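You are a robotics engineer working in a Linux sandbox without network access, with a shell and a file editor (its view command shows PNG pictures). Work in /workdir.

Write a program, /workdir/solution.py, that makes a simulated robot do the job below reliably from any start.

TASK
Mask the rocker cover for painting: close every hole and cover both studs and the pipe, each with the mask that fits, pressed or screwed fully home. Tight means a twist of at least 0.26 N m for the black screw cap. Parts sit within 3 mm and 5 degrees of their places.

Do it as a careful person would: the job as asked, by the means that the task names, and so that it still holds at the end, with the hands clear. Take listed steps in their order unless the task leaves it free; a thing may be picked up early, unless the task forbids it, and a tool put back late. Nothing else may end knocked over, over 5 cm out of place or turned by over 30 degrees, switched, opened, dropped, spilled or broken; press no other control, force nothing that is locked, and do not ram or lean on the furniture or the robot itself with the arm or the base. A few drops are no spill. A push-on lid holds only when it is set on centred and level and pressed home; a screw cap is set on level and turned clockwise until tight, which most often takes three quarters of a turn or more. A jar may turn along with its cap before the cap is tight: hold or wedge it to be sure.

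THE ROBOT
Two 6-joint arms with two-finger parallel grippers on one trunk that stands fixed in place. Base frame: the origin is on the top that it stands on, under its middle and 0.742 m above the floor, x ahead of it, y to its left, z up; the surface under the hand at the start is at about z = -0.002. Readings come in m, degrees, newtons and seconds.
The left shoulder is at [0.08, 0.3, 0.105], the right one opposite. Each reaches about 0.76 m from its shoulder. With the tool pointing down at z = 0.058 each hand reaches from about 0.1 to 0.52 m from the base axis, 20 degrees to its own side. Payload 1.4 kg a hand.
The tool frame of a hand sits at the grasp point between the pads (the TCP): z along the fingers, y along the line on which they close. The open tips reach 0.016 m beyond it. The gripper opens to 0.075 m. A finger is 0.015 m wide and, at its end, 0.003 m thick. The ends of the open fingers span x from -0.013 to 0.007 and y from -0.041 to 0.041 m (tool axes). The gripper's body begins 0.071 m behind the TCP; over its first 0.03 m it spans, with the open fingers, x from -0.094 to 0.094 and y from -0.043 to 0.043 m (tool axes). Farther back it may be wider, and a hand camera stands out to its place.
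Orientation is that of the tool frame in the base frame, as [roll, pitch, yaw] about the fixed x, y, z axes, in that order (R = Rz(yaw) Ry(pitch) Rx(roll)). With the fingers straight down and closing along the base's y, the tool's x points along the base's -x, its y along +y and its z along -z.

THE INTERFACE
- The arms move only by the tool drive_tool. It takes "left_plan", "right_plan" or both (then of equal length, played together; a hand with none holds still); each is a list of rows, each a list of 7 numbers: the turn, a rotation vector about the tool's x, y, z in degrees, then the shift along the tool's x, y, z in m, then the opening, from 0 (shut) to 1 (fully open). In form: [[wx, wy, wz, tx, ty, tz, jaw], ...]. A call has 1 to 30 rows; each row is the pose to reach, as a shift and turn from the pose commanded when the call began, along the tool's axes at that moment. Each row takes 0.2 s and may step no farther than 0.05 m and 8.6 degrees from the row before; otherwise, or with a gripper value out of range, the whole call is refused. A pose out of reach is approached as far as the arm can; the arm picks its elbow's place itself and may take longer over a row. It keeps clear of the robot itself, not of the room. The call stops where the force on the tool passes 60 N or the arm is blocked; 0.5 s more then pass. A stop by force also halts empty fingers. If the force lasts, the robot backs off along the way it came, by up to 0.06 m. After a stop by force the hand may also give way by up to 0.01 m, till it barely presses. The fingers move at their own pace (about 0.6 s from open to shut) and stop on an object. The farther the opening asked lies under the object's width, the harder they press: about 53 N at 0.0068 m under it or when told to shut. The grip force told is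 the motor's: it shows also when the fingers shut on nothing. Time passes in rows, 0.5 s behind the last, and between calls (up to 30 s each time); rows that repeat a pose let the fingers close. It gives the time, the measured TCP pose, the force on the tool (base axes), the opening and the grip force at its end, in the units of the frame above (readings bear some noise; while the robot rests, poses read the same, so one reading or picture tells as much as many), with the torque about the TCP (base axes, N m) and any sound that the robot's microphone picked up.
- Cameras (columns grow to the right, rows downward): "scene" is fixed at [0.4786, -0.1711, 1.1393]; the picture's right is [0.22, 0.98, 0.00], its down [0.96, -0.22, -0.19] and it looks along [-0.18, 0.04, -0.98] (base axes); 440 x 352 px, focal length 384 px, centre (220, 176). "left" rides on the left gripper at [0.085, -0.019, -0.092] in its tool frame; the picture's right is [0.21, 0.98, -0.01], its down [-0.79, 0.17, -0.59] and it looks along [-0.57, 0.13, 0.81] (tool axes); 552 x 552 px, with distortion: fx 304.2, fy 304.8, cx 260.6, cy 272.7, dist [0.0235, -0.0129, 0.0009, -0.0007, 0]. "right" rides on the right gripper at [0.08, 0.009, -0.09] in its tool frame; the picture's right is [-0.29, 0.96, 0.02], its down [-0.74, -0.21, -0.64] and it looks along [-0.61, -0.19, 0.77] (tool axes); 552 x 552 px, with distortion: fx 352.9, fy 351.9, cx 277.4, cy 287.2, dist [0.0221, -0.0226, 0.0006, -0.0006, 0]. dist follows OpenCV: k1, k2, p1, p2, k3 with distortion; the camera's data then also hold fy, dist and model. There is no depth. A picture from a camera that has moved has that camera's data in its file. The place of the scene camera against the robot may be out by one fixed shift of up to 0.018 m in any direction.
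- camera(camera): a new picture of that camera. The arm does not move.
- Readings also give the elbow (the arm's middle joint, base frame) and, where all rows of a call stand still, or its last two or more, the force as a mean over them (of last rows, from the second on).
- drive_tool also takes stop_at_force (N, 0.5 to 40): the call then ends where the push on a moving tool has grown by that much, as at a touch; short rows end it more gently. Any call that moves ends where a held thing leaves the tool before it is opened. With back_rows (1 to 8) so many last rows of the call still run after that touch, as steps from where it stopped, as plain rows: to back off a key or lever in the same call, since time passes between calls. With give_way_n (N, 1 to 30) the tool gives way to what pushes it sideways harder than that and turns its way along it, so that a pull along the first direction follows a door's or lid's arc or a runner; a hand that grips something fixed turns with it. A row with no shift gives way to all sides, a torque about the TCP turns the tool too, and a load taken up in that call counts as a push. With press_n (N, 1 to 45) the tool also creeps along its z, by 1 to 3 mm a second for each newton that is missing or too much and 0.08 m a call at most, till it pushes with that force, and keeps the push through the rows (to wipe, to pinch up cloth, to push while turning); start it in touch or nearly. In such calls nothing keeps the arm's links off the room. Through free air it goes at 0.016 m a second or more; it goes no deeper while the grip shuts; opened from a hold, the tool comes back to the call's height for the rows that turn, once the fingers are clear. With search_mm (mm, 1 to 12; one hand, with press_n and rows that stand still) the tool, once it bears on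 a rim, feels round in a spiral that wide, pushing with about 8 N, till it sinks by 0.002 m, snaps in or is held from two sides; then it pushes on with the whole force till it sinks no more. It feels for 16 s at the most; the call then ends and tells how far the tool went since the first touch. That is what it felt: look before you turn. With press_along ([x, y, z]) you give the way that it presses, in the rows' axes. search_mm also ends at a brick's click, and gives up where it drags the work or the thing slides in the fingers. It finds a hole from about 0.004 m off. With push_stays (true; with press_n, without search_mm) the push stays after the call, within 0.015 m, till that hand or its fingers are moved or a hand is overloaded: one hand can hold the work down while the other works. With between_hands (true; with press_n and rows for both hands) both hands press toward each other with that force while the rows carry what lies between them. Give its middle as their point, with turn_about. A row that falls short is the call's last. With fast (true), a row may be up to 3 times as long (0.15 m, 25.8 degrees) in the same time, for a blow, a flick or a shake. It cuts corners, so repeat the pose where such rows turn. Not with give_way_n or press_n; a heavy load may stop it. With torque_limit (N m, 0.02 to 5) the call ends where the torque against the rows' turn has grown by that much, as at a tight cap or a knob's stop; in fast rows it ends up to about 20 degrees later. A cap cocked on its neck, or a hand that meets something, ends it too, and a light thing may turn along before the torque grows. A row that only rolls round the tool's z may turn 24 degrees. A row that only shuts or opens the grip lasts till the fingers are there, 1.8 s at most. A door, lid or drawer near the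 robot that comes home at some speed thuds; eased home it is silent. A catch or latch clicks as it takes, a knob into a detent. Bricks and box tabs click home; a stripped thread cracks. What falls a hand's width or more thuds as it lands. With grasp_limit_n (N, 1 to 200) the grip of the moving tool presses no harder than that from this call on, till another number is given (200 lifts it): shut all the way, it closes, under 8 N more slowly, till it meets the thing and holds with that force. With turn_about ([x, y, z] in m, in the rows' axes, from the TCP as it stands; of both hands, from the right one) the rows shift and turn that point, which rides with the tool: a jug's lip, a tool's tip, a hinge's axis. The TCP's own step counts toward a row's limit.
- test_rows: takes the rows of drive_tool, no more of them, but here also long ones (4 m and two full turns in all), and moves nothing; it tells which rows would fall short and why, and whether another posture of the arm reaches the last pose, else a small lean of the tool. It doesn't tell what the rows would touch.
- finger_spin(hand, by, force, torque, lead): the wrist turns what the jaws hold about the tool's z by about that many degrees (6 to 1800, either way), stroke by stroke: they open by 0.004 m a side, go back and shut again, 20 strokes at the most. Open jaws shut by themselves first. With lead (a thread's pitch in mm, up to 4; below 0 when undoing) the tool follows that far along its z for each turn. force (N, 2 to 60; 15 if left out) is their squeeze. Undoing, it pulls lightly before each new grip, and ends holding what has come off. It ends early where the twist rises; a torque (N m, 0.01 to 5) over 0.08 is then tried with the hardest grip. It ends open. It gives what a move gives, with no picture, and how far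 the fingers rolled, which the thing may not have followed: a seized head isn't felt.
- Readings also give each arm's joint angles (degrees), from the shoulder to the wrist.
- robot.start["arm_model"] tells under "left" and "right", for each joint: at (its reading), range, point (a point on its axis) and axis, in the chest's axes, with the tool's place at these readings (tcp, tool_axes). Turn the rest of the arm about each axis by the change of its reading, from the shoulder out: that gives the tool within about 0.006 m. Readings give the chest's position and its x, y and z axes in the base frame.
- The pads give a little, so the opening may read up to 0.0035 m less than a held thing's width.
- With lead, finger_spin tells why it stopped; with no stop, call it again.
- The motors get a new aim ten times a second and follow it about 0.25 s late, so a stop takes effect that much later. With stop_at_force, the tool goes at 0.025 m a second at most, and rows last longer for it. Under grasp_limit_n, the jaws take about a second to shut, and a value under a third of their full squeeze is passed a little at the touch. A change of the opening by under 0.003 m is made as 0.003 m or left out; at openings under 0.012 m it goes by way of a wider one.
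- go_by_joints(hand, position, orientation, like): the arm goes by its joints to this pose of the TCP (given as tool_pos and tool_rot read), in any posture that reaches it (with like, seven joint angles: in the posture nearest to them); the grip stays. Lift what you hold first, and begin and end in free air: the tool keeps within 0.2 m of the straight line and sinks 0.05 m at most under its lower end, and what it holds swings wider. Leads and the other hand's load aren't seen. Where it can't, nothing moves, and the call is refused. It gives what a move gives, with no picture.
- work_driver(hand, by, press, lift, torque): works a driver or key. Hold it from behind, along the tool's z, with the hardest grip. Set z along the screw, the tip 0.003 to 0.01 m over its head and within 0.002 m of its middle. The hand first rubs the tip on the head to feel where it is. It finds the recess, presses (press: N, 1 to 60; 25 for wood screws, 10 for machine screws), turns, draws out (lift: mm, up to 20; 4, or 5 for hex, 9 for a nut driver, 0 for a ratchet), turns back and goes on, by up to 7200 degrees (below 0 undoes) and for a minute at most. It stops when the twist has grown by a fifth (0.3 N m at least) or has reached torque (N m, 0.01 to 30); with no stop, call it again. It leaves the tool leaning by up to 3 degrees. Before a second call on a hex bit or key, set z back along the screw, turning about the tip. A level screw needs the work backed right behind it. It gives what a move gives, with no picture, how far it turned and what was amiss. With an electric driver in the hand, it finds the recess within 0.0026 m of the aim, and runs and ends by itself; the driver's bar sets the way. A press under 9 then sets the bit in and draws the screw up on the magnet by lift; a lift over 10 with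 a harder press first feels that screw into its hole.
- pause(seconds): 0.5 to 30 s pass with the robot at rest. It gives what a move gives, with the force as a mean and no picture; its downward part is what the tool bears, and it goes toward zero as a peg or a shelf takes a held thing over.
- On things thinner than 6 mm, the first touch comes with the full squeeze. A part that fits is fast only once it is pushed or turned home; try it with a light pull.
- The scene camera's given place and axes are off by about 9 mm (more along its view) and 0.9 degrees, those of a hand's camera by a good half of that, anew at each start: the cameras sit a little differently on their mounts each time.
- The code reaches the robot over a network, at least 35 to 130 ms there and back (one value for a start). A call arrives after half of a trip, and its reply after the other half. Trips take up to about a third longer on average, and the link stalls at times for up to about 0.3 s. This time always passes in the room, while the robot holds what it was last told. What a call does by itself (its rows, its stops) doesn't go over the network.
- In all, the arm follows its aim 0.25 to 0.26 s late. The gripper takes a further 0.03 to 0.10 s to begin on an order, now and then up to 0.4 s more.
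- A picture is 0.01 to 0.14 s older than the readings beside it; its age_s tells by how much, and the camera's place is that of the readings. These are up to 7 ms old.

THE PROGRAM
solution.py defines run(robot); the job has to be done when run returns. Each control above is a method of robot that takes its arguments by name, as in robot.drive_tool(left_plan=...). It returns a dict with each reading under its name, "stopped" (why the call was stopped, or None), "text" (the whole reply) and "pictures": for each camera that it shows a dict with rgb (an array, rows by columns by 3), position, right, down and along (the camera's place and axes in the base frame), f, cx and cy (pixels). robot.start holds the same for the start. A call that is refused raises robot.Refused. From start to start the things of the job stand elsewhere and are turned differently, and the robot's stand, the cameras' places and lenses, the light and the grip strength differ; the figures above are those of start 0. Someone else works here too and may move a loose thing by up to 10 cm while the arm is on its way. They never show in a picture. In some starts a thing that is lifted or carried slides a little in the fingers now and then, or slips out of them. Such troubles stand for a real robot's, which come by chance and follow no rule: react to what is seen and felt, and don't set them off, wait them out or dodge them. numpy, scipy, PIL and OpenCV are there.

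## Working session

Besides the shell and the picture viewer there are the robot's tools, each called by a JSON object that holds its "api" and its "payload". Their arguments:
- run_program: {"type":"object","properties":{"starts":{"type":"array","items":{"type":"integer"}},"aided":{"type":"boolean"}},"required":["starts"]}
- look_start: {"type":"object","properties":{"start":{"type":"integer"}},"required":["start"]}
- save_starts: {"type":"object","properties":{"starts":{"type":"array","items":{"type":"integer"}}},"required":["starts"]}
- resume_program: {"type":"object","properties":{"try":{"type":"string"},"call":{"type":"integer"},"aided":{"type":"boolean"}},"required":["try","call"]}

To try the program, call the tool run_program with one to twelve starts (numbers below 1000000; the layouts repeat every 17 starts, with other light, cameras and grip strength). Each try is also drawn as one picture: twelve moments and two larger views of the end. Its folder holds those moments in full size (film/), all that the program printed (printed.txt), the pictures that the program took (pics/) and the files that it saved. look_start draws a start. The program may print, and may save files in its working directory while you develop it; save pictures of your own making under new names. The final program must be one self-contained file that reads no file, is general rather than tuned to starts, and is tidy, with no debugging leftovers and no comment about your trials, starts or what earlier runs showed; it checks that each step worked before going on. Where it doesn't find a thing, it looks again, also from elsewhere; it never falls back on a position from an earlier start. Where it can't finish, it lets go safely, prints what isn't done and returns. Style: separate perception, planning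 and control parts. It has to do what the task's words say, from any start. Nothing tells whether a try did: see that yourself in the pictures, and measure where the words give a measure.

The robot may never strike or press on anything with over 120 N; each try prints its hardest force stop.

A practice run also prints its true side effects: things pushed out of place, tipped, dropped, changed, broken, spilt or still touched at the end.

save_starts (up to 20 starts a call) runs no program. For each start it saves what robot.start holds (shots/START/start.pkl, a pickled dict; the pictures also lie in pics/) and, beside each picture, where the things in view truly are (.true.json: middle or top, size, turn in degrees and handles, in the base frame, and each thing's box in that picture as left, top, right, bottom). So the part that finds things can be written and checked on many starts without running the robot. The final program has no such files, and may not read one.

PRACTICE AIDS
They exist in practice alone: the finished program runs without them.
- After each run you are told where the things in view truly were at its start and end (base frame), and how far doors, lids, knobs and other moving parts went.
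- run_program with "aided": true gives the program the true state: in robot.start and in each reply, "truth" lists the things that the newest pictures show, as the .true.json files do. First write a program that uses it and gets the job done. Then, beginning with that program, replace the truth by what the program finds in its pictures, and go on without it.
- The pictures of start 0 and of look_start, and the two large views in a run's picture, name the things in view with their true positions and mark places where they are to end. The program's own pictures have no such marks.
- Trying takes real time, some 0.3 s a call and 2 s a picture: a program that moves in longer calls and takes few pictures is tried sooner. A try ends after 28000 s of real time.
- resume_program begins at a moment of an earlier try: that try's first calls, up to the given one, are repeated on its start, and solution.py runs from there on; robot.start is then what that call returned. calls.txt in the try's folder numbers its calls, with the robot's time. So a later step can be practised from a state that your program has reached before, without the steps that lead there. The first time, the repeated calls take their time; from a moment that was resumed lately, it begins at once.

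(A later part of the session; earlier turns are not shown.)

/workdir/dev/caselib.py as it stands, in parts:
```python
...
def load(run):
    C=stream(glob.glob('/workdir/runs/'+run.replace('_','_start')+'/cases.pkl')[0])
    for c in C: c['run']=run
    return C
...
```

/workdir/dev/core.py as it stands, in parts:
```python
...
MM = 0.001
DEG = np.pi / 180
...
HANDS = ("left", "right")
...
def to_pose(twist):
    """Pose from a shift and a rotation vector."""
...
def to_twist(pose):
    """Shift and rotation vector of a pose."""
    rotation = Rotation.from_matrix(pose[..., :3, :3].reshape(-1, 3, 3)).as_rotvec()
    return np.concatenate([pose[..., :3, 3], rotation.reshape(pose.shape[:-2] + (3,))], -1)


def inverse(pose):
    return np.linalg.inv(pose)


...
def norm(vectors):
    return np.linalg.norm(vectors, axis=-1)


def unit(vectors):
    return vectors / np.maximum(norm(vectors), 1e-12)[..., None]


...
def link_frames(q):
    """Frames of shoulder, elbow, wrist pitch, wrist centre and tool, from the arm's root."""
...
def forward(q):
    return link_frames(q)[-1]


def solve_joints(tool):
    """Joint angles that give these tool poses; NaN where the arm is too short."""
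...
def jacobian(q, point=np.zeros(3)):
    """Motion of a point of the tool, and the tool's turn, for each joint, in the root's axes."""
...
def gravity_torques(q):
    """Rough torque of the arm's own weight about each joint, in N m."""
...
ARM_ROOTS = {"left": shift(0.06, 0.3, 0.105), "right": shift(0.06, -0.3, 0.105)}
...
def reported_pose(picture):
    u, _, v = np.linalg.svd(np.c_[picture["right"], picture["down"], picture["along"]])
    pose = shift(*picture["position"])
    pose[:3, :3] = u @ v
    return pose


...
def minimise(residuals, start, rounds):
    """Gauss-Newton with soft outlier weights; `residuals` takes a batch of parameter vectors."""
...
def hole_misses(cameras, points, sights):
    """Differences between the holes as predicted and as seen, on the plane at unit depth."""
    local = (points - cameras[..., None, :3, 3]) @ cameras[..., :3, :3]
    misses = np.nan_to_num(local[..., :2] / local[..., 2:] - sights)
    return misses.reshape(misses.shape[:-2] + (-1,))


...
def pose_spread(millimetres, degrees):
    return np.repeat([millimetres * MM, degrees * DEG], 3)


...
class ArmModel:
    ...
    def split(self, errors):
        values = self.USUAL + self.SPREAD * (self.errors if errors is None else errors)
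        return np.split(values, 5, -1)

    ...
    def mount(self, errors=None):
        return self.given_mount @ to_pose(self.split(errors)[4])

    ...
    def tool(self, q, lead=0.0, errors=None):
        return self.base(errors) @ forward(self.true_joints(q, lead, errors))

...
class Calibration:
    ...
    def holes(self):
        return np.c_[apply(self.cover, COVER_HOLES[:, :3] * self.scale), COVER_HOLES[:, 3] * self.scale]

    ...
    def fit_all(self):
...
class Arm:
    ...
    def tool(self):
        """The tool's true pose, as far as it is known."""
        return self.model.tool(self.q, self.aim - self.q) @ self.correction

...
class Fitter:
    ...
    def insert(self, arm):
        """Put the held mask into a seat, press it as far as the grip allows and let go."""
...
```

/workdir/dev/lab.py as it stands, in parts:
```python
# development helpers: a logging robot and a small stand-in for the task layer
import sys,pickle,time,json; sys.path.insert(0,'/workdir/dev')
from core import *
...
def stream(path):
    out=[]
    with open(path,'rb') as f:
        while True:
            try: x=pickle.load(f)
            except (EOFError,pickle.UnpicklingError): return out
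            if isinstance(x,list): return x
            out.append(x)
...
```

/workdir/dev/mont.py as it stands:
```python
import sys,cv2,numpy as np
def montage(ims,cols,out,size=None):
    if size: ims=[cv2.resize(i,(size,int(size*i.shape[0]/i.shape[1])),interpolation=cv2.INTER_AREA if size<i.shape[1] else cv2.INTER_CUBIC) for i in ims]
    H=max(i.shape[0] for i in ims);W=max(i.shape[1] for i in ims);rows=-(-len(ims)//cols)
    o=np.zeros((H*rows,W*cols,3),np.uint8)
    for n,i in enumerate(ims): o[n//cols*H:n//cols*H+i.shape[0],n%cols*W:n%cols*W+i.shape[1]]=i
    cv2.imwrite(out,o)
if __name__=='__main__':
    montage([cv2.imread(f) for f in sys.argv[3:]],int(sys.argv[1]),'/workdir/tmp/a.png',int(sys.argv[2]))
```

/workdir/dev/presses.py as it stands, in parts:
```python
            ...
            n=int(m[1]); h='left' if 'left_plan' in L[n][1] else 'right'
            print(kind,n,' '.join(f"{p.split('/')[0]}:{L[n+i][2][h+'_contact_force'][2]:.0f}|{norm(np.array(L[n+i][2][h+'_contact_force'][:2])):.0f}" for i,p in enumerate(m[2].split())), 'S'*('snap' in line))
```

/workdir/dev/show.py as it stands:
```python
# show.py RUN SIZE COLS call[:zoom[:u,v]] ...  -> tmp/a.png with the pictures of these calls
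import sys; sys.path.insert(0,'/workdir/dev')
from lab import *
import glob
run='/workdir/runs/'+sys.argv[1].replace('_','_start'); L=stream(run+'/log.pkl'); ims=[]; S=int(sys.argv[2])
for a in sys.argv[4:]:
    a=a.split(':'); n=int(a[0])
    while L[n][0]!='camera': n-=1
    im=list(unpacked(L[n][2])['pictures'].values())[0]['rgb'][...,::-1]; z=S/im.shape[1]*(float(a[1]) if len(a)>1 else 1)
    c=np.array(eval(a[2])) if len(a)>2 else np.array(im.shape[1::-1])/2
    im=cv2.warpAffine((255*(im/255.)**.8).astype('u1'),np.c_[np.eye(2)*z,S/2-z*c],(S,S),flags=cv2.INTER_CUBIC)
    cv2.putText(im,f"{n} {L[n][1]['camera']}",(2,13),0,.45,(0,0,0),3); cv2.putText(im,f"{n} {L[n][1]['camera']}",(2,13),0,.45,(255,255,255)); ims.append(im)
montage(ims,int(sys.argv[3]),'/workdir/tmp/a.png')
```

```bash
cd /workdir && cat > dev/t_out.py <<'E'
import sys,copy; sys.path.insert(0,'/workdir/dev')
from lab import *
np.set_printoptions(suppress=True,linewidth=200,precision=1)
K,info=pickle.load(open(sys.argv[1],'rb')); h=sys.argv[2]
recs=K.records[h]; inf=info[h]
keep=[r for r in recs if not (r[0][4]>45*DEG)]
K.records[h]=keep; K.fit_all(); M=K.models[h]
print([ (x/u).round(2) for x,u in zip(M.split(None),(np.repeat([MM,DEG],3),DEG,DEG,DEG,np.repeat([MM,DEG],3)))])
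for r,i in zip(recs,inf):
    q,lead,s,w=r; cam=M.tool(q,lead)@M.mount()
    sp=pose_spread(30,5)
    c=minimise(lambda b:np.c_[hole_misses(cam@to_pose(b*sp),K.holes[:,:3],s)*350/.3,b],np.zeros(6),10)*sp
    rest=hole_misses(cam@to_pose(c),K.holes[:,:3],s)*350
    e=to_twist(M.mount()@to_pose(c)@inverse(M.mount()))
    chi=norm(w@hole_misses(cam,K.holes[:,:3],s))/np.sqrt(np.isfinite(s).sum())
    wr=link_frames(q)[3][:3,3]
    if chi>1.3 or abs(q[4])>40*DEG: print(i[0],(q/DEG).round().astype(int),'lead',lead/DEG,'n',np.isfinite(s[:,0]).sum(),f'chi {chi:.1f} rest {np.abs(rest).max():.1f}','tool',e[:3]/MM,e[3:]/DEG,'g',gravity_torques(q)[1:5])
E
python3 dev/t_out.py runs/025_start1/recs.pkl right; python3 dev/t_out.py tmp/recs_024_1.pkl right
```

```text
[array([-19.5,  -9.1,   2.8,   0.2,  -0.9,  -0.3]), array([-0. , -0.2, -0.2, -5.2,  0.4, -1.7]), array([ 0. ,  0.1, -0. ,  0.5,  1.9,  0. ]), array([-0.2,  0. ,  0. , -0.1, -0.1, -0. ]), array([-4.2, -0.2,  0.6,  0.2,  0.4, -0.2])]
[array([-22.1, -12.7,  10.8,  -0.1,  -0.5,   0. ]), array([ 0. , -0.3,  0.5, -6.1,  0.2, -1.7]), array([ 0. ,  0. , -0.1,  1.2,  1.7,  0. ]), array([-0.1,  0. , -0. ,  0. , -0.1, -0. ]), array([-3.8, -5. ,  5.6,  0.2,  0.1,  0.1])]
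67 [-48 -24 132  83 -51  71] lead [-0.9  0.5 -1.6  1.6 -1.1 -0.6] n 10 chi 1.1 rest 0.1 tool [-1.6  1.6  1.7] [0.2 0.5 0. ] g [ 1.4  4.4 -0.3  0.4]
83 [ 82 -30 144  49  61 -69] lead [ 0.2 -0.1  0.9 -1.   1.3  0.4] n 6 chi 6.5 rest 0.0 tool [-0.7 -0.4  9.1] [-0.4  1.  -0.8] g [ 1.2  5.   0.3 -0.4]
86 [ 89 -31 141  69  56 -60] lead [ 0.5 -0.5 -1.2  0.8 -0.8  0.6] n 7 chi 6.3 rest 0.1 tool [ 0.2 -2.4  9.1] [-0.2  0.7 -0.9] g [ 0.8  4.7  0.  -0.4]
96 [-58 -49 140  76 -61  46] lead [-0.4 -0.1  0.7 -0.5 -1.2  0.7] n 4 chi 4.9 rest 0.1 tool [-2.9  2.2 12.5] [ 0.3 -0.1 -0.4] g [-0.9  4.9  0.3  0.4]Traceback (most recent call last):
  File "/workdir/dev/t_out.py", line 17, in <module>
    if chi>1.3 or abs(q[4])>40*DEG: print(i[0],(q/DEG).round().astype(int),'lead',lead/DEG,'n',np.isfinite(s[:,0]).sum(),f'chi {chi:.1f} rest {np.abs(rest).max():.1f}','tool',e[:3]/MM,e[3:]/DEG,'g',gravity_torques(q)[1:5])
                                          ~^^^
TypeError: 'NoneType' object is not subscriptable
```

```bash
cd /workdir && cp -r src tmp/src_024 && python3 - <<'E'
import sys; sys.path.insert(0,'/workdir/dev')
from lab import *
L=stream('/workdir/runs/024_start1/log.pkl'); h='left'; fl=[]
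for n,(name,k,r) in enumerate(L):
    if h+'_tool_pos' in r:
        P=to_pose(np.r_[r[h+'_tool_pos'],Rotation.from_euler('xyz',r[h+'_tool_rot'],degrees=True).as_rotvec()])
        q=solve_joints(inverse(ARM_ROOTS[h])@P)/DEG
        if abs(q[0]+r[h+'_joint angles'][0])>3: fl.append(n)
print(fl[:10],fl[-1])
print(L[0][2]['arm_model']['left'])
E
cat dev/lab.py; head -c 1500 runs/024_start1/trace.txt; python3 -c "
import pickle,sys; sys.path.insert(0,'/workdir/dev')
from lab import *
c=pickle.load(open('runs/024_start1/cases.pkl','rb')); print(c['scale'])
K,i=pickle.load(open('runs/025_start1/recs.pkl','rb')); K.fit_all(); print(K.scale, [len(x) for x in K.records.values()])
for h in HANDS: q=np.array([r[0] for r in K.records[h]])/DEG; print(q.min(0).round(),q.max(0).round())
"
```

```text
[1079, 1080, 1081, 1082, 1083, 1084, 1085, 1088, 1091, 1094] 1818
{'at': [0.62, 24.98, 0.0, 74.32, 80.88, 89.45, 0.85], 'range': [[-148.0, 173.0], [-88.0, 118.0], [0.0, 0.0], [2.0, 175.0], [-88.0, 88.0], [2.0, 178.0], [-118.0, 118.0]], 'point': [[0.06, 0.3, -0.0409], [0.08, 0.2998, 0.0], [0.08, 0.2998, 0.0], [0.1915, 0.2986, 0.2393], [0.4429, 0.2958, 0.259], [0.4822, 0.2954, 0.1849], [0.4426, 0.2955, 0.1497]], 'axis': [[0.0, 0.0, -1.0], [0.0108, 0.9999, 0.0], [0.0, 0.0, 0.0], [0.0108, 0.9999, 0.0], [0.0108, 0.9999, 0.0], [0.9999, -0.0108, -0.0031], [0.0032, 0.0096, 1.0]], 'slides': [False, False, False, False, False, False, False], 'tcp': [0.3982, 0.2941, 0.0188], 'tool_axes': [[-1.0, -0.004, 0.0032], [-0.0041, 0.9999, -0.0096], [-0.0032, -0.0096, -1.0]]}
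# development helpers: a logging robot and a small stand-in for the task layer
import sys,pickle,time,json; sys.path.insert(0,'/workdir/dev')
from core import *
np.set_printoptions(precision=2,suppress=True,linewidth=200)
def stream(path):
    out=[]
    with open(path,'rb') as f:
        while True:
            try: x=pickle.load(f)
            except (EOFError,pickle.UnpicklingError): return out
            if isinstance(x,list): return x
            out.append(x)
class Log:
    def __init__(s,robot):
        s.robot=robot; s.cap=1e9; s.log=[]; s.Refused=robot.Refused; s.start=robot.start; s.truth=robot.start.get('truth'); s.fixed={}
        s.file=None if isinstance(robot,Replay) else open('log.pkl','wb'); s.add('start',{},robot.start)
    def add(s,n,k,r):
        if s.file: pickle.dump((n,k,packed(n,r)),s.file); s.file.flush()
        s.log.append((n,k,{x:r[x] for x in('t','heard') if x in r}))
        if r.get('truth'): s.truth=r['truth']; s.fixed={**{t['name']:t for t in r['truth']},**s.fixed}
    def __getattr__(s,n):
        f=getattr(s.robot,n)
        def g(**k):
            try: r=f(**k)
            except s.Refused as e: s.add(n,k,{'refused':str(e),'pictures':{}}); raise
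            s.add(n,k,r)
            if n=='camera' and next(x['t'] for _,_,x in s.log[::-1] if 't' in x)>s.cap: raise End()
            return r
        return g
def overlay(view,solids,pose,size=200,text='',patch=None,zoom=0.75):
    P=solids.edges(view,pose)[1]; c=(P.min(0)+P.max(0))/2; z=size/2*zoom/max(abs(P-c).max(),5); M=np.c_[np.eye(2)*z,size/2-z*c]
    im=(255*(view.rgb[...,::-1]/255.)**0.7).astype('u1'); im[view.hidden>0]=im[view.hidden>0]*0.8+np.array([40,0,40])
    if patch is not None: im=np.dstack([patch.likeness*255,patch.likeness*255,patch.blob*255]).astype('u1')
    im=cv2.warpAffine(im,M,(size,size),flags=cv2.INTER_CUBIC)
    for q in (P-c)*z+size/2: im[int(round(q[1])),int(round(q[0]))]=(255,255,255) if patch is None else (0,0,255)
    cv2.putText(im,text,(1,11),0,.38,(0,0,0),2); cv2.putText(im,text,(1,11),0,.38,(255,255,255)); return im
from mont import montage
import traceback,copy,os
class Tracer:
    "writes trace.txt, fits.pkl and sheets of the fits"
    def __init__(s,R): s.R=R; s.f=open('trace.txt','w'); s.ims=[]; s.fits=[]; s.t0=time.time(); s.last=None; TRACE[0]=s
    def now(s): return next(r['t'] for _,_,r in s.R.log[::-1] if 't' in r)
    def __call__(s,tag,*a):
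        f=lambda x:'['+' '.join(f'{v:.1f}' if x.dtype.kind=='f' else str(v) for v in x.ravel())+']' if isinstance(x,np.ndarray) and x.ndim else f'{float(x):.3g}' if isinstance(x,(float,np.floating,np.ndarray)) else str(x)
        if a and isinstance(a[0],Kind):
            kind,solids,fit,patches=a[:4]; pose,ov=fit.pose,fit.overlap; n=len(s.fits); ims=[]
            for p in patches:
                try: ims.append(cv2.imencode('.jpg',overlay(p.view,solids,pose,260,f'{n} {tag} {ov:.2f}',zoom=.55),[1,93])[1])
                except Exception: pass
            s.fits.append(ims)
            a=(f'#{n}',kind.name.split()[0],*([(pose@shift(*kind.middle))[:3,3]/MM] if tag=='examine' else []),f'tilt {np.arccos(np.clip(pose[2,2],-1,1))/DEG:.0f} ov {ov:.2f}/{fit.merit:.2f}')+a[4:]
        if tag=='entry':
            seat,arm,nudge=a; t=true_thing(s.R,seat.kind.name,seat.point) if s.R.truth else {}
            a=(nudge,((arm.tool@arm.held)[:3,3]-seat.point)/MM,arm.reading('contact_force')[2],'true',t.get('centre',[0,0,0])[2],t.get('tilt'))
        if tag=='SETBACK': a+=([x.name for x in traceback.extract_tb(a[1].__traceback__)][1:],)
        if tag in('press','screw'):
            s.f.write((f'\n[{len(s.R.log)-1}] {tag}' if s.last!=tag else '')+' '+'/'.join(f(round(x,1 if abs(x)>1.5 else 2) if not isinstance(x,str) else x) for x in a if not isinstance(x,str) or x))
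        else: s.f.write(f'\n[{len(s.R.log)-1} t{s.now():.0f}] {tag} '+' '.join(map(f,a)))
        s.last=tag; s.f.flush()
    def close(s):
        pickle.dump(s.fits,open('fits.pkl','wb'))
        s('sounds',[(n,r['heard']) for n,(_,_,r) in enumerate(s.R.log) if r.get('heard') not in(None,'snap')],'real',time.time()-s.t0,'cpu',time.process_time(),'rss',__import__('resource').getrusage(0).ru_maxrss//1024)
def packed(n,r):
    return {**r,'pictures':{c:{**p,'rgb':cv2.imencode('.png',np.ascontiguousarray(p['rgb'],np.uint8))[1]} for c,p in r['pictures'].items()} if n in('start','camera') else {}}
def unpacked(r): return {**r,'pictures':{c:{**p,'rgb':cv2.imdecode(p['rgb'],1)} for c,p in r['pictures'].items()}}
class End(BaseException): pass
class Replay:
    "plays a logged run back; ends where the calls differ"
    class Refused(Exception): pass
    def __init__(s,run,upto=10**9): s.log=stream(f'/workdir/runs/{run}/log.pkl'); s.start=unpacked(s.log[0][2]); s.n=0; s.upto=upto
    def __getattr__(s,name):
        def g(**k):
            s.n+=1
            if s.n>=min(len(s.log),s.upto+1) or s.log[s.n][0]!=name or set(k)!=set(s.log[s.n][1]): raise End(s.n,name)
            if 'refused' in s.log[s.n][2]: raise s.Refused(s.log[s.n][2]['refused'])
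            return unpacked(s.log[s.n][2])
        return g
def heard(text): return [l for l in text.split('\n') if not l.startswith(('t:','left_','right_','chest'))]
def true_thing(R,name,near):
    T=[t for t in R.truth if t['name']==name]
    return min(T,key=lambda t:norm(np.subtract(t['centre'],near))) if T else {}

[108 t132] next black screw cap [136.5 67.4 12.0] 0.0739 1
[111 t135] examine #0 black [129.5 70.8 14.8] tilt 2 ov 0.94/1.61 0
[111 t135] plan left -0.0841 0 24.3 20 [-72 -8 132 49 17 69]
[115 t142] examine #1 black [131.7 70.6 13.8] tilt 2 ov 0.94/1.56 0
[121 t151] grip [0.0 1.1 -0.1] 10.3 10.3 58.3
[123 t153] held #2 black tilt 1 ov 0.88/1.26 [0.9 0.4 -0.5 0.0 -1.5 0.6]
[126 t156] held #3 black tilt 1 ov 0.59/0.81 [0.1 -0.0 -0.1 0.5 1.0 -0.1]
[134 t165] held #4 black tilt 2 ov 0.69/0.89 [0.0 -0.1 -0.1 -0.6 0.6 0.2]
[134 t165] entry [0.0 4.0] [6.5 -1.4 -1.1] 5.3 true 0.073 2
[136 t167] held #5 black tilt 5 ov 0.69/0.89 [-0.0 -0.4 -0.6 -2.8 0.1 0.6]
[143 t175] held #6 black tilt 1 ov 0.73/0.97 [0.1 0.4 2.1 -0.0 -2.2 0.5]
[143 t175] entry [0.0 0.0] [0.5 -1.0 -6.1] 4.2 true 0.069 0
[147 t180] seated #7 black tilt 2 ov 0.86/1.26 [-0.2 -0.3 4.2]
[153 t191] seated #8 black tilt 2 ov 0.81/1.32 [0.1 -0.4 4.7]
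[176] screw 170/0.05
[183 t227] seated #9 black tilt 3 ov 0.78/1.28 [0.2 -0.4 4.0]
[206] screw 190/0.06
[213 t262] seated #10 black tilt 3 ov 0.79/1.31 [-0.0 -0.5 2.6]
[239] screw 180/0.03
[246 t301] seated #11 black tilt 3 ov 0.83/1.32 [0.1 -0.5 0.9]
[277] screw 180/0.05
[284 t340] seated #12 black tilt 3 ov 0.83/1.33 [0.0 -0.5 -0.3]
[294] screw 9/0.15 16.5/0.26 19.5/0.29 22.5/0.34 25.5/0.36 28.5/0.39 31.5/0.34 34.5/0.74
[306 t362] seated #13 black tilt 2 ov 0.91/1.45 [-0.2 -0.2 -1.1]
[306 t362] next blue bung [499.1 -102.7 12.0] 0.00906 1
[309 t365] examine #14 blue [497.5 -0.9357170856970526
0.9344915970442569 [42, 55]
[ -85.  -27.   35.    1.  -42. -112.] [-24.  51. 131.  86.  66. 114.]
[ -56.  -49.   82.   27.  -64. -115.] [105.  26. 160.  85.  75. 115.]
```

```bash
cd /workdir && sed -i 's/for r,i in zip(recs,inf):/for i,r in enumerate(recs):/; s/print(i\[0\],/print(i,/' dev/t_out.py && python3 dev/t_out.py runs/025_start1/recs.pkl right | cut -c1-170
```

```text
[array([-19.5,  -9.1,   2.8,   0.2,  -0.9,  -0.3]), array([-0. , -0.2, -0.2, -5.2,  0.4, -1.7]), array([ 0. ,  0.1, -0. ,  0.5,  1.9,  0. ]), array([-0.2,  0. ,  0. , -0.
1 [ 47 -17 100  78  26  15] lead [ 0.5 -0.5  0.7  0.9  0.9 -0.5] n 4 chi 1.3 rest 0.1 tool [-0.3  1.6 -0.9] [0.1 0.4 0.1] g [ 2.6  4.9  0.4 -0.2]
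2 [-49 -24 132  83 -51  71] lead [-0.6  0.6 -1.6  1.5 -0.9 -0.7] n 10 chi 1.8 rest 0.1 tool [0.6 3.5 1.8] [ 0.2  0.1 -0.1] g [ 1.3  4.4 -0.3  0.4]
6 [ 82 -30 144  50  61 -69] lead [ 0.4 -0.2  1.1 -1.5  1.4  0. ] n 7 chi 6.5 rest 0.1 tool [ 2.5 -1.7  9.7] [-0.2  0.5 -0.5] g [ 1.2  4.9  0.3 -0.4]
7 [ 89 -31 141  70  56 -61] lead [ 0.4 -0.5 -1.1  0.7 -0.9  0.5] n 7 chi 6.3 rest 0.1 tool [ 3.2 -2.9  9.5] [-0.   0.1 -0.5] g [ 0.8  4.7  0.  -0.4]
11 [-42  -8 143  76 -62  33] lead [ 0.8  0.4  0.6  0.3 -1.5  0.7] n 9 chi 1.1 rest 0.4 tool [0.1 1.2 0.8] [-0.   0.1 -0.2] g [ 2.4  3.4 -0.6  0.4]
12 [-17  -7 129  63 -46  91] lead [ 0.4 -0.3 -1.3 -0.3  1.   0.5] n 8 chi 0.5 rest 0.1 tool [-0.4 -0.4 -0.1] [-0.1  0.2  0. ] g [ 3.4  4.4 -0.1  0.4]
15 [ -5  13 102  73 -50 -27] lead [-0.5 -0.9  0.5 -0.3 -1.3  0.2] n 8 chi 1.1 rest 0.1 tool [ 0.5  0.1 -0.6] [-0.3 -0.3 -0. ] g [ 6.2  4.4 -0.2  0.4]
17 [ 79  10 117  82  47 -80] lead [ 0.6  0.7 -0.8  0.8  1.   0.3] n 7 chi 1.6 rest 0.1 tool [-0.8 -0.2 -1.5] [-0.3  0.3 -0.1] g [ 5.   3.7 -0.6 -0.3]
18 [ 97 -15 159  38  75 -60] lead [0.3 0.3 0.8 0.5 0.8 0.6] n 6 chi 9.6 rest 0.0 tool [ 3.   1.3 13.9] [-0.   0.1 -0.5] g [ 1.6  3.5 -0.  -0.5]
19 [  97   -7  150   59   68 -111] lead [ 0.2  0.3 -0.8  0.4 -0.9 -0.9] n 5 chi 8.5 rest 0.0 tool [ 1.6  0.9 10.4] [ 0.3  0.1 -0.3] g [ 2.3  3.2 -0.4 -0.4]
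20 [  75  -27  147   42   40 -112] lead [-0.6 -0.6 -1.1 -0.7 -0.9 -0.4] n 5 chi 1.9 rest 0.0 tool [ 1.5 -0.2  0.6] [-0.2  0.5 -0.3] g [ 1.5  4.9  0.4 -0.3]
23 [ -8 -26 120  68 -49 -12] lead [-0.6 -0.4  1.3  0.4 -1.1  0.1] n 6 chi 0.5 rest 0.1 tool [ 0.4 -0.2 -0.4] [-0.2  0.1 -0. ] g [1.7 5.  0.4 0.4]
27 [ 61  17  97  84  19 -75] lead [-0.5  0.8 -1.1  0.8 -0.7 -0.7] n 4 chi 1.5 rest 0.2 tool [-1.3 -0.3 -0.3] [ 0.1 -0.2  0.1] g [ 6.4  4.2 -0.4 -0.2]
30 [105  -5 148  76  63 -92] lead [-0.1 -0.6  0.9 -0.8  1.3 -0.5] n 4 chi 7.1 rest 0.0 tool [1.3 1.3 9.1] [-0.4 -0.  -0.4] g [ 2.2  2.8 -0.8 -0.3]
31 [  65  -33  154   29   33 -105] lead [ 0.  -0.2  1.1 -1.1 -0.6 -0.1] n 5 chi 1.7 rest 0.1 tool [-1.  -0.6 -1.8] [ 0.2  0.1 -0. ] g [ 1.   5.2  0.7 -0.2]
32 [ -5 -29 131  50 -46   6] lead [-1.1  1.1 -1.6  1.1 -1.5 -0.3] n 4 chi 0.6 rest 0.0 tool [ 0.2 -0.5 -0.1] [-0.1  0.1 -0.1] g [1.6 5.3 0.6 0.3]
33 [-30 -30 155  51 -57  87] lead [-0.9  1.2  0.2  1.4 -1.1 -1. ] n 7 chi 1.3 rest 0.1 tool [-0.5  0.5  1.4] [0.3 0.  0. ] g [0.6 4.5 0.1 0.4]
36 [ 75   7 114  72  53   8] lead [ 0.3  0.6 -1.   1.   1.1 -0.6] n 4 chi 1.0 rest 0.0 tool [-0.6 -0.  -0.8] [0.5 0.3 0. ] g [ 5.1  4.2 -0.3 -0.4]
37 [ 61   5 100  84  41 -13] lead [-0.5 -0.6 -1.5  1.3 -0.8 -0.6] n 5 chi 0.9 rest 0.1 tool [-1.4  1.  -1.1] [0.3 0.2 0. ] g [ 5.1  4.5 -0.2 -0.3]
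39 [-30   4 115  77 -50   6] lead [-0.3  0.9  0.3 -0.2 -0.9  0.6] n 7 chi 1.0 rest 0.3 tool [ 0.  -0.9 -0.7] [-0.2 -0.2 -0.3] g [ 4.8  4.2 -0.3  0.4]
40 [-56  14 134  85 -64  11] lead [-0.4  0.8  0.2  0.9 -0.8 -0.2] n 10 chi 1.4 rest 0.1 tool [ 1.4 -1.6 -1. ] [-0.1  0.1 -0.2] g [ 4.3  2.4 -0.9  0.3]
41 [-36 -33 147  64 -51  83] lead [ 0.5 -0.2  0.5 -0.4  1.   0.7] n 7 chi 1.0 rest 0.1 tool [0.3 0.8 1.1] [-0.1 -0.  -0. ] g [0.5 4.7 0.  0.4]
45 [  78  -33  137   83   52 -112] lead [ 0.1 -0.3 -0.6  0.   1.2 -1. ] n 7 chi 6.9 rest 0.1 tool [ 6.3 -0.5 10. ] [-0.4 -0.  -0.5] g [ 0.4  4.5 -0.2 -0.4]
46 [ 91 -32 153  64  61 -90] lead [ 0.7  0.3  1.1 -0.3  1.3  1.1] n 8 chi 8.2 rest 0.1 tool [ 4.5  0.6 12.3] [-0.3  0.1 -0.5] g [ 0.3  4.4 -0.1 -0.4]
47 [  66  -39  159   27   39 -100] lead [-0.9 -0.4  1.  -1.5 -1.3 -1.3] n 6 chi 1.3 rest 0.1 tool [ 1.1 -0.5  0.4] [ 0.2  0.2 -0. ] g [ 0.5  5.3  0.7 -0.3]
50 [-14 -10 124  56 -59 -10] lead [-0.2 -0.9  0.8 -1.  -1.2  0. ] n 6 chi 0.9 rest 0.1 tool [ 0.4  0.1 -0.6] [-0.2  0.1 -0. ] g [3.5 4.8 0.2 0.4]
53 [-33 -49 160  45 -56  99] lead [-1.2  0.8  0.3  0.6 -1.5 -1.9] n 8 chi 4.1 rest 0.1 tool [0.2 4.1 4.8] [ 0.2 -0.1 -0.4] g [-0.6  5.2  0.5  0.4]
```

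```bash
cd /workdir && python3 - <<'E'
import sys; sys.path.insert(0,'/workdir/dev')
from lab import *
L=stream('/workdir/runs/024_start1/log.pkl'); h='right'; R={}
for n,(name,k,r) in enumerate(L[:105]):
    R.update(r)
    if name=='camera' and k['camera']==h:
        P=to_pose(np.r_[R[h+'_tool_pos'],Rotation.from_euler('xyz',R[h+'_tool_rot'],degrees=True).as_rotvec()])
        p=r['pictures'][h]; t=to_twist(inverse(P)@reported_pose(p))
        print(n,np.delete(R[h+'_joint angles'],2).round(),'tcp',(P[:3,3]/MM).round(),'cam',(np.array(p['position'])/MM).round(),(t[:3]/MM).round(1),p['f'],R[h+'_contact_force'])
E
python3 dev/show.py 024_1 400 3 83 86 96
```

```text
2 [-59.   2. 103.  76.  90. -58.] tcp [ 159. -538.  125.] cam [  74. -521.  222.] [ 86.2  17.5 -95.3] 362.6 [-0.9, -1.0, -0.2]
52 [-14.  10.  92.  85.  61.  44.] tcp [ 339. -260.  171.] cam [ 312. -235.  296.] [ 85.9  17.4 -95.6] 362.6 [-0.7, 0.0, -0.3]
55 [ 14. -11.  94.  76.  84.  28.] tcp [ 298. -204.  218.] cam [ 190. -184.  286.] [ 86.   17.1 -95.3] 362.6 [0.0, -1.4, -1.8]
58 [ 47. -17. 100.  78. 116.  15.] tcp [ 248. -186.  215.] cam [ 127. -205.  256.] [ 86.   17.1 -95.3] 362.6 [1.5, -0.3, 2.0]
61 [ 22. -40. 132.  41. 103.  62.] tcp [ 303. -200.  181.] cam [ 198. -131.  212.] [ 86.   17.1 -95.3] 362.6 [0.4, 1.2, 1.8]
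64 [ -5. -53. 134.  57.  73.  68.] tcp [ 244. -229.  183.] cam [ 159. -166.  259.] [ 86.3  17.3 -95.3] 362.6 [1.7, 0.5, 2.3]
67 [-48. -24. 132.  83.  39.  71.] tcp [ 256. -287.  185.] cam [ 251. -310.  313.] [ 86.1  17.1 -95.5] 362.6 [0.0, 1.7, -1.5]
70 [ 26. -10. 102.  81. 110. 110.] tcp [ 307. -197.  176.] cam [295. -89. 246.] [ 86.   17.1 -95.4] 362.6 [-1.3, -0.8, -2.2]
74 [ 33. -35. 120.  56.  96. -55.] tcp [ 287. -218.  205.] cam [ 219. -321.  243.] [ 86.   17.2 -95. ] 362.6 [0.9, 0.4, 1.5]
77 [ 45.  12.  89.  83. 107. -76.] tcp [ 336. -147.  156.] cam [ 351. -202.  272.] [ 86.1  17.  -95.5] 362.6 [-2.3, -1.0, -1.4]
80 [ -0. -18.  95.  84.  65. -90.] tcp [ 302. -272.  235.] cam [ 268. -390.  277.] [ 86.2  17.6 -95.2] 362.6 [0.6, 0.1, 1.2]
83 [ 82. -30. 144.  49. 151. -69.] tcp [ 246. -171.  168.] cam [ 188. -240.  262.] [ 85.9  17.2 -95.3] 362.6 [0.8, 1.4, 1.0]
86 [ 89. -31. 141.  70. 146. -60.] tcp [ 222. -188.  170.] cam [ 178. -246.  277.] [ 85.9  17.  -95.6] 362.6 [-0.3, 0.2, -0.7]
89 [  33.    5.   91.   84.   90. -108.] tcp [ 339. -169.  163.] cam [ 395. -236.  259.] [ 86.1  17.2 -95.4] 362.6 [-2.2, -1.8, -2.3]
93 [-19.   2.  94.  85.  60.  -8.] tcp [ 304. -300.  182.] cam [ 210. -313.  269.] [ 86.2  17.3 -95.1] 362.6 [1.9, -0.8, 1.5]
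96 [-58. -49. 140.  76.  29.  46.] tcp [ 231. -270.  203.] cam [ 153. -236.  300.] [ 86.1  17.2 -95.3] 362.6 [-0.3, -1.1, 1.0]
99 [ 20. -23. 113.  74. 100. 110.] tcp [ 284. -207.  177.] cam [ 273. -114.  267.] [ 86.   17.1 -95.1] 362.6 [-1.1, -2.2, -1.6]
```

View /workdir/tmp/a.png

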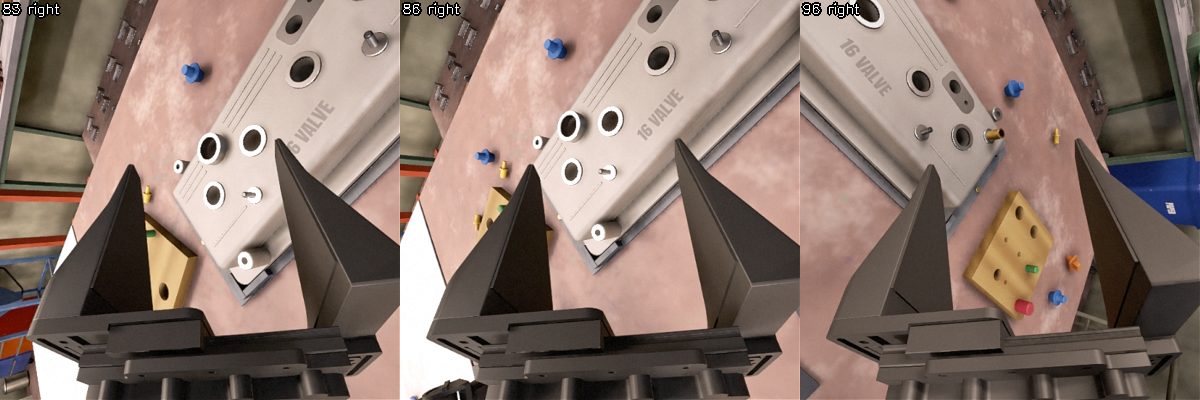

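```bash
cd /workdir && cat > dev/t_out2.py <<'E'
import sys,copy; sys.path.insert(0,'/workdir/dev')
from lab import *
np.set_printoptions(suppress=True,linewidth=200,precision=1)
K,info=pickle.load(open(sys.argv[1],'rb')); h=sys.argv[2]
recs=K.records[h]
K.records[h]=[r for i,r in enumerate(recs) if i not in (2,6,7,18,19,30,45,46,53)]; K.fit_all(); M=K.models[h]
for x,u in zip(M.split(None),(np.repeat([MM,DEG],3),DEG,DEG,DEG,np.repeat([MM,DEG],3))): print((x/u).round(2).tolist())
rows=[]
for i,r in enumerate(recs):
    q,lead,s,w=r; cam=M.tool(q,lead)@M.mount()
    sp=pose_spread(30,.3)
    c=minimise(lambda b:np.c_[hole_misses(cam@to_pose(b*sp),K.holes[:,:3],s)*350/.3,b],np.zeros(6),10)*sp
    T=cam@to_pose(c)@inverse(M.mount()); P=M.tool(q,lead); N=M.root@forward(q)
    rows.append((norm((T-P)[:3,3]),i,(q/DEG).round().astype(int),'pred',(P-N)[:3,3]/MM,'extra',(T-P)[:3,3]/MM,to_twist(T@inverse(P))[3:]/DEG,'wr',(link_frames(q)[2][:3,3]/MM).round()))
for r in sorted(rows,key=lambda r:-r[0])[:22]: print(*r[1:])
E
python3 dev/t_out2.py runs/025_start1/recs.pkl right
```

```text
[-20.03, -8.3, 2.88, 0.26, -1.0, -0.44]
[-0.03, -0.03, -0.28, -5.23, 0.42, -1.76]
[0.0, 0.09, 0.02, 0.48, 1.81, 0.0]
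[-0.18, 0.01, -0.0, -0.05, -0.1, -0.04]
[-4.3, 0.07, 0.38, 0.16, 0.44, -0.22]
18 [ 97 -15 159  38  75 -60] pred [-19.7  -0.5   3.8] extra [14.8 -1.4 -2.4] [-0.3  0.1  0.2] wr [-18. 143.  92.]
46 [ 91 -32 153  64  61 -90] pred [-19.8   2.2   5.4] extra [13.6 -1.1 -2.5] [-0.4  0.1  0. ] wr [ -2. 120. 150.]
45 [  78  -33  137   83   52 -112] pred [-17.9   4.5   6.2] extra [12.  -0.7 -2.5] [-0.2 -0.   0.1] wr [ 27. 126. 219.]
19 [  97   -7  150   59   68 -111] pred [-19.7   1.2   3.4] extra [11.  -0.3 -3. ] [-0.1  0.1  0.4] wr [-22. 183. 103.]
6 [ 82 -30 144  50  61 -69] pred [-17.9   1.6   9.1] extra [10.7 -1.  -2.1] [-0.4 -0.  -0. ] wr [ 20. 135. 183.]
7 [ 89 -31 141  70  56 -61] pred [-19.4   3.8   5.8] extra [10.7  0.4 -2.1] [-0.2  0.   0.2] wr [  2. 135. 201.]
30 [105  -5 148  76  63 -92] pred [-21.9   0.7  -1.8] extra [ 9.7 -1.7 -1.9] [-0.2 -0.  -0.1] wr [-48. 186. 101.]
53 [-33 -49 160  45 -56  99] pred [-11.9 -16.4  10.1] extra [ 6.9  0.2 -0.6] [-0.3 -0.   0.4] wr [ 59. -39. 143.]
2 [-49 -24 132  83 -51  71] pred [-14.5 -20.2  -0.1] extra [ 4.5 -0.5 -0.1] [-0.   0.1  0.3] wr [ 109. -123.  222.]
20 [  75  -27  147   42   40 -112] pred [-15.7   6.   14.4] extra [ 2.2 -0.4  0.6] [ 0.  -0.2  0.1] wr [ 37. 139. 165.]
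33 [-30 -30 155  51 -57  87] pred [-10.5 -16.3   4.7] extra [ 1.6  0.5 -1.2] [0.  0.1 0.3] wr [105. -62. 137.]
11 [-42  -8 143  76 -62  33] pred [-15.3 -17.1  -6.4] extra [1.9 0.5 0.2] [-0.  -0.   0.2] wr [ 149. -132.  128.]
41 [-36 -33 147  64 -51  83] pred [-10.9 -19.3   4.8] extra [ 1.9  0.4 -0.3] [-0.1 -0.  -0. ] wr [101. -74. 178.]
31 [  65  -33  154   29   33 -105] pred [-12.5   3.2  18.5] extra [-1.6  0.4  0.8] [ 0.1 -0.1  0.2] wr [ 49. 105. 146.]
26 [ 68 -34 131  60  30 -34] pred [-12.    6.2  12.8] extra [ 1.1  0.2 -1.3] [-0.   0.1 -0.2] wr [ 46. 115. 249.]
40 [-56  14 134  85 -64  11] pred [-19.8 -13.5 -10.2] extra [-1.4  0.8  0.6] [-0.1 -0.2  0.1] wr [ 147. -220.   80.]
47 [  66  -39  159   27   39 -100] pred [-14.2   2.8  18.2] extra [ 1.6 -0.2  0.6] [ 0.1 -0.2  0.1] wr [ 39.  88. 136.]
1 [ 47 -17 100  78  26  15] pred [-6.   3.2 11.3] extra [-1.2  1.1 -0.3] [-0.   0.1 -0.1] wr [121. 131. 341.]
44 [  35   -2   99   80    1 -110] pred [ 0.4  1.3 11.7] extra [-0.1  1.3  0.2] [ 0.1  0.2 -0.1] wr [212. 150. 296.]
27 [ 61  17  97  84  19 -75] pred [-7.5  9.3 -0.4] extra [-0.8  0.8 -0.4] [ 0.1 -0.  -0.1] wr [168. 303. 207.]
21 [  28  -35  123   62  -17 -115] pred [-4.  -2.7 21.6] extra [0.3 0.6 1. ] [ 0.3  0.1 -0.1] wr [100.  53. 284.]
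29 [ 64 -22 119  81  25 -95] pred [-10.9   8.    9.3] extra [-0.3  0.1 -1.1] [-0.1  0.3 -0.1] wr [ 75. 153. 277.]
```

```bash
cd /workdir && cat >> dev/t_out2.py <<'E'
print()
u=unit(np.array([-0.98,0.08,0.19]))
for r in sorted(rows,key=lambda r:-r[0])[:26]:
    q=recs[r[1]][0]; J=jacobian(q); d=np.linalg.solve(J,np.r_[u*.02,0,0,0]); sv=np.linalg.svd(J)[1]
    print(r[1],f'{-r[6]@u:.1f}',d/DEG,f'norm {norm(d)/DEG:.1f} sv {sv[-1]:.3f}')
E
python3 dev/t_out2.py runs/025_start1/recs.pkl right | tail -26
```

```text
18 15.1 [ 7.8 11.3 -8.  25.4 -0.3 29.7] norm 42.2 sv 0.026
46 13.9 [ 9.8  7.7 -3.7 13.7 -0.7 20.2] norm 27.7 sv 0.041
45 12.3 [ 9.4  3.3 -1.8 10.3 -1.2 14.9] norm 20.8 sv 0.054
19 11.4 [ 7.   6.3 -4.2 13.7 -2.6 17.1] norm 24.4 sv 0.046
6 11.0 [ 7.1  3.5 -3.5 12.3  2.  14. ] norm 20.7 sv 0.055
7 10.8 [ 8.2  4.5 -3.  10.7  0.1 14.7] norm 20.7 sv 0.055
30 10.0 [ 7.4  5.1 -2.9  8.8 -4.7 12.3] norm 18.4 sv 0.060
53 6.9 [-5.3 -3.7 -1.  11.9 -2.2 -8.6] norm 16.2 sv 0.043
2 4.5 [-5.2 -1.6  0.4  7.4  1.1 -8.1] norm 12.3 sv 0.069
20 2.0 [ 6.6  0.4 -1.6  6.5  2.   8.2] norm 12.7 sv 0.088
33 1.7 [-3.8 -3.8  0.6  9.1 -0.3 -7. ] norm 12.8 sv 0.050
11 1.8 [-4.2 -1.8  1.7  6.9  2.2 -7.7] norm 11.6 sv 0.062
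41 1.9 [-4.6 -2.9  0.3  8.4 -0.2 -7.4] norm 12.5 sv 0.057
31 -1.8 [ 6.9 -1.5 -0.9  6.2  3.5  7.1] norm 12.3 sv 0.090
26 1.3 [ 7.  -0.2 -1.2  5.2  2.8  7.5] norm 11.9 sv 0.093
40 -1.6 [-4.3 -1.2  2.1  4.4  3.4 -5.9] norm 9.5 sv 0.091
47 1.4 [ 7.7 -1.1 -1.4  7.7  4.3  8.3] norm 14.5 sv 0.077
1 -1.2 [ 4.4 -1.6 -0.   3.6  1.4  4.6] norm 7.6 sv 0.119
44 -0.2 [ 2.7 -3.1  2.1  1.   0.1  2.7] norm 5.5 sv 0.138
27 -0.7 [ 3.2 -1.6  1.3  1.3 -1.   3.2] norm 5.2 sv 0.135
21 0.1 [ 4.  -3.7  0.7  2.   2.   3.7] norm 7.2 sv 0.099
29 -0.1 [ 6.  -0.7 -0.5  3.9  0.3  6.6] norm 9.8 sv 0.109
14 -1.0 [ 2.2 -3.4  3.3 -0.1  0.2  2.1] norm 5.6 sv 0.116
37 -0.5 [ 3.6 -0.9  0.3  3.8 -0.6  4.8] norm 7.2 sv 0.124
17 -1.0 [ 4.3  0.4 -0.8  4.4 -2.   5.5] norm 8.5 sv 0.123
0 0.7 [-0.6 -4.2  4.2  0.4  0.1 -0.7] norm 6.0 sv 0.126
```

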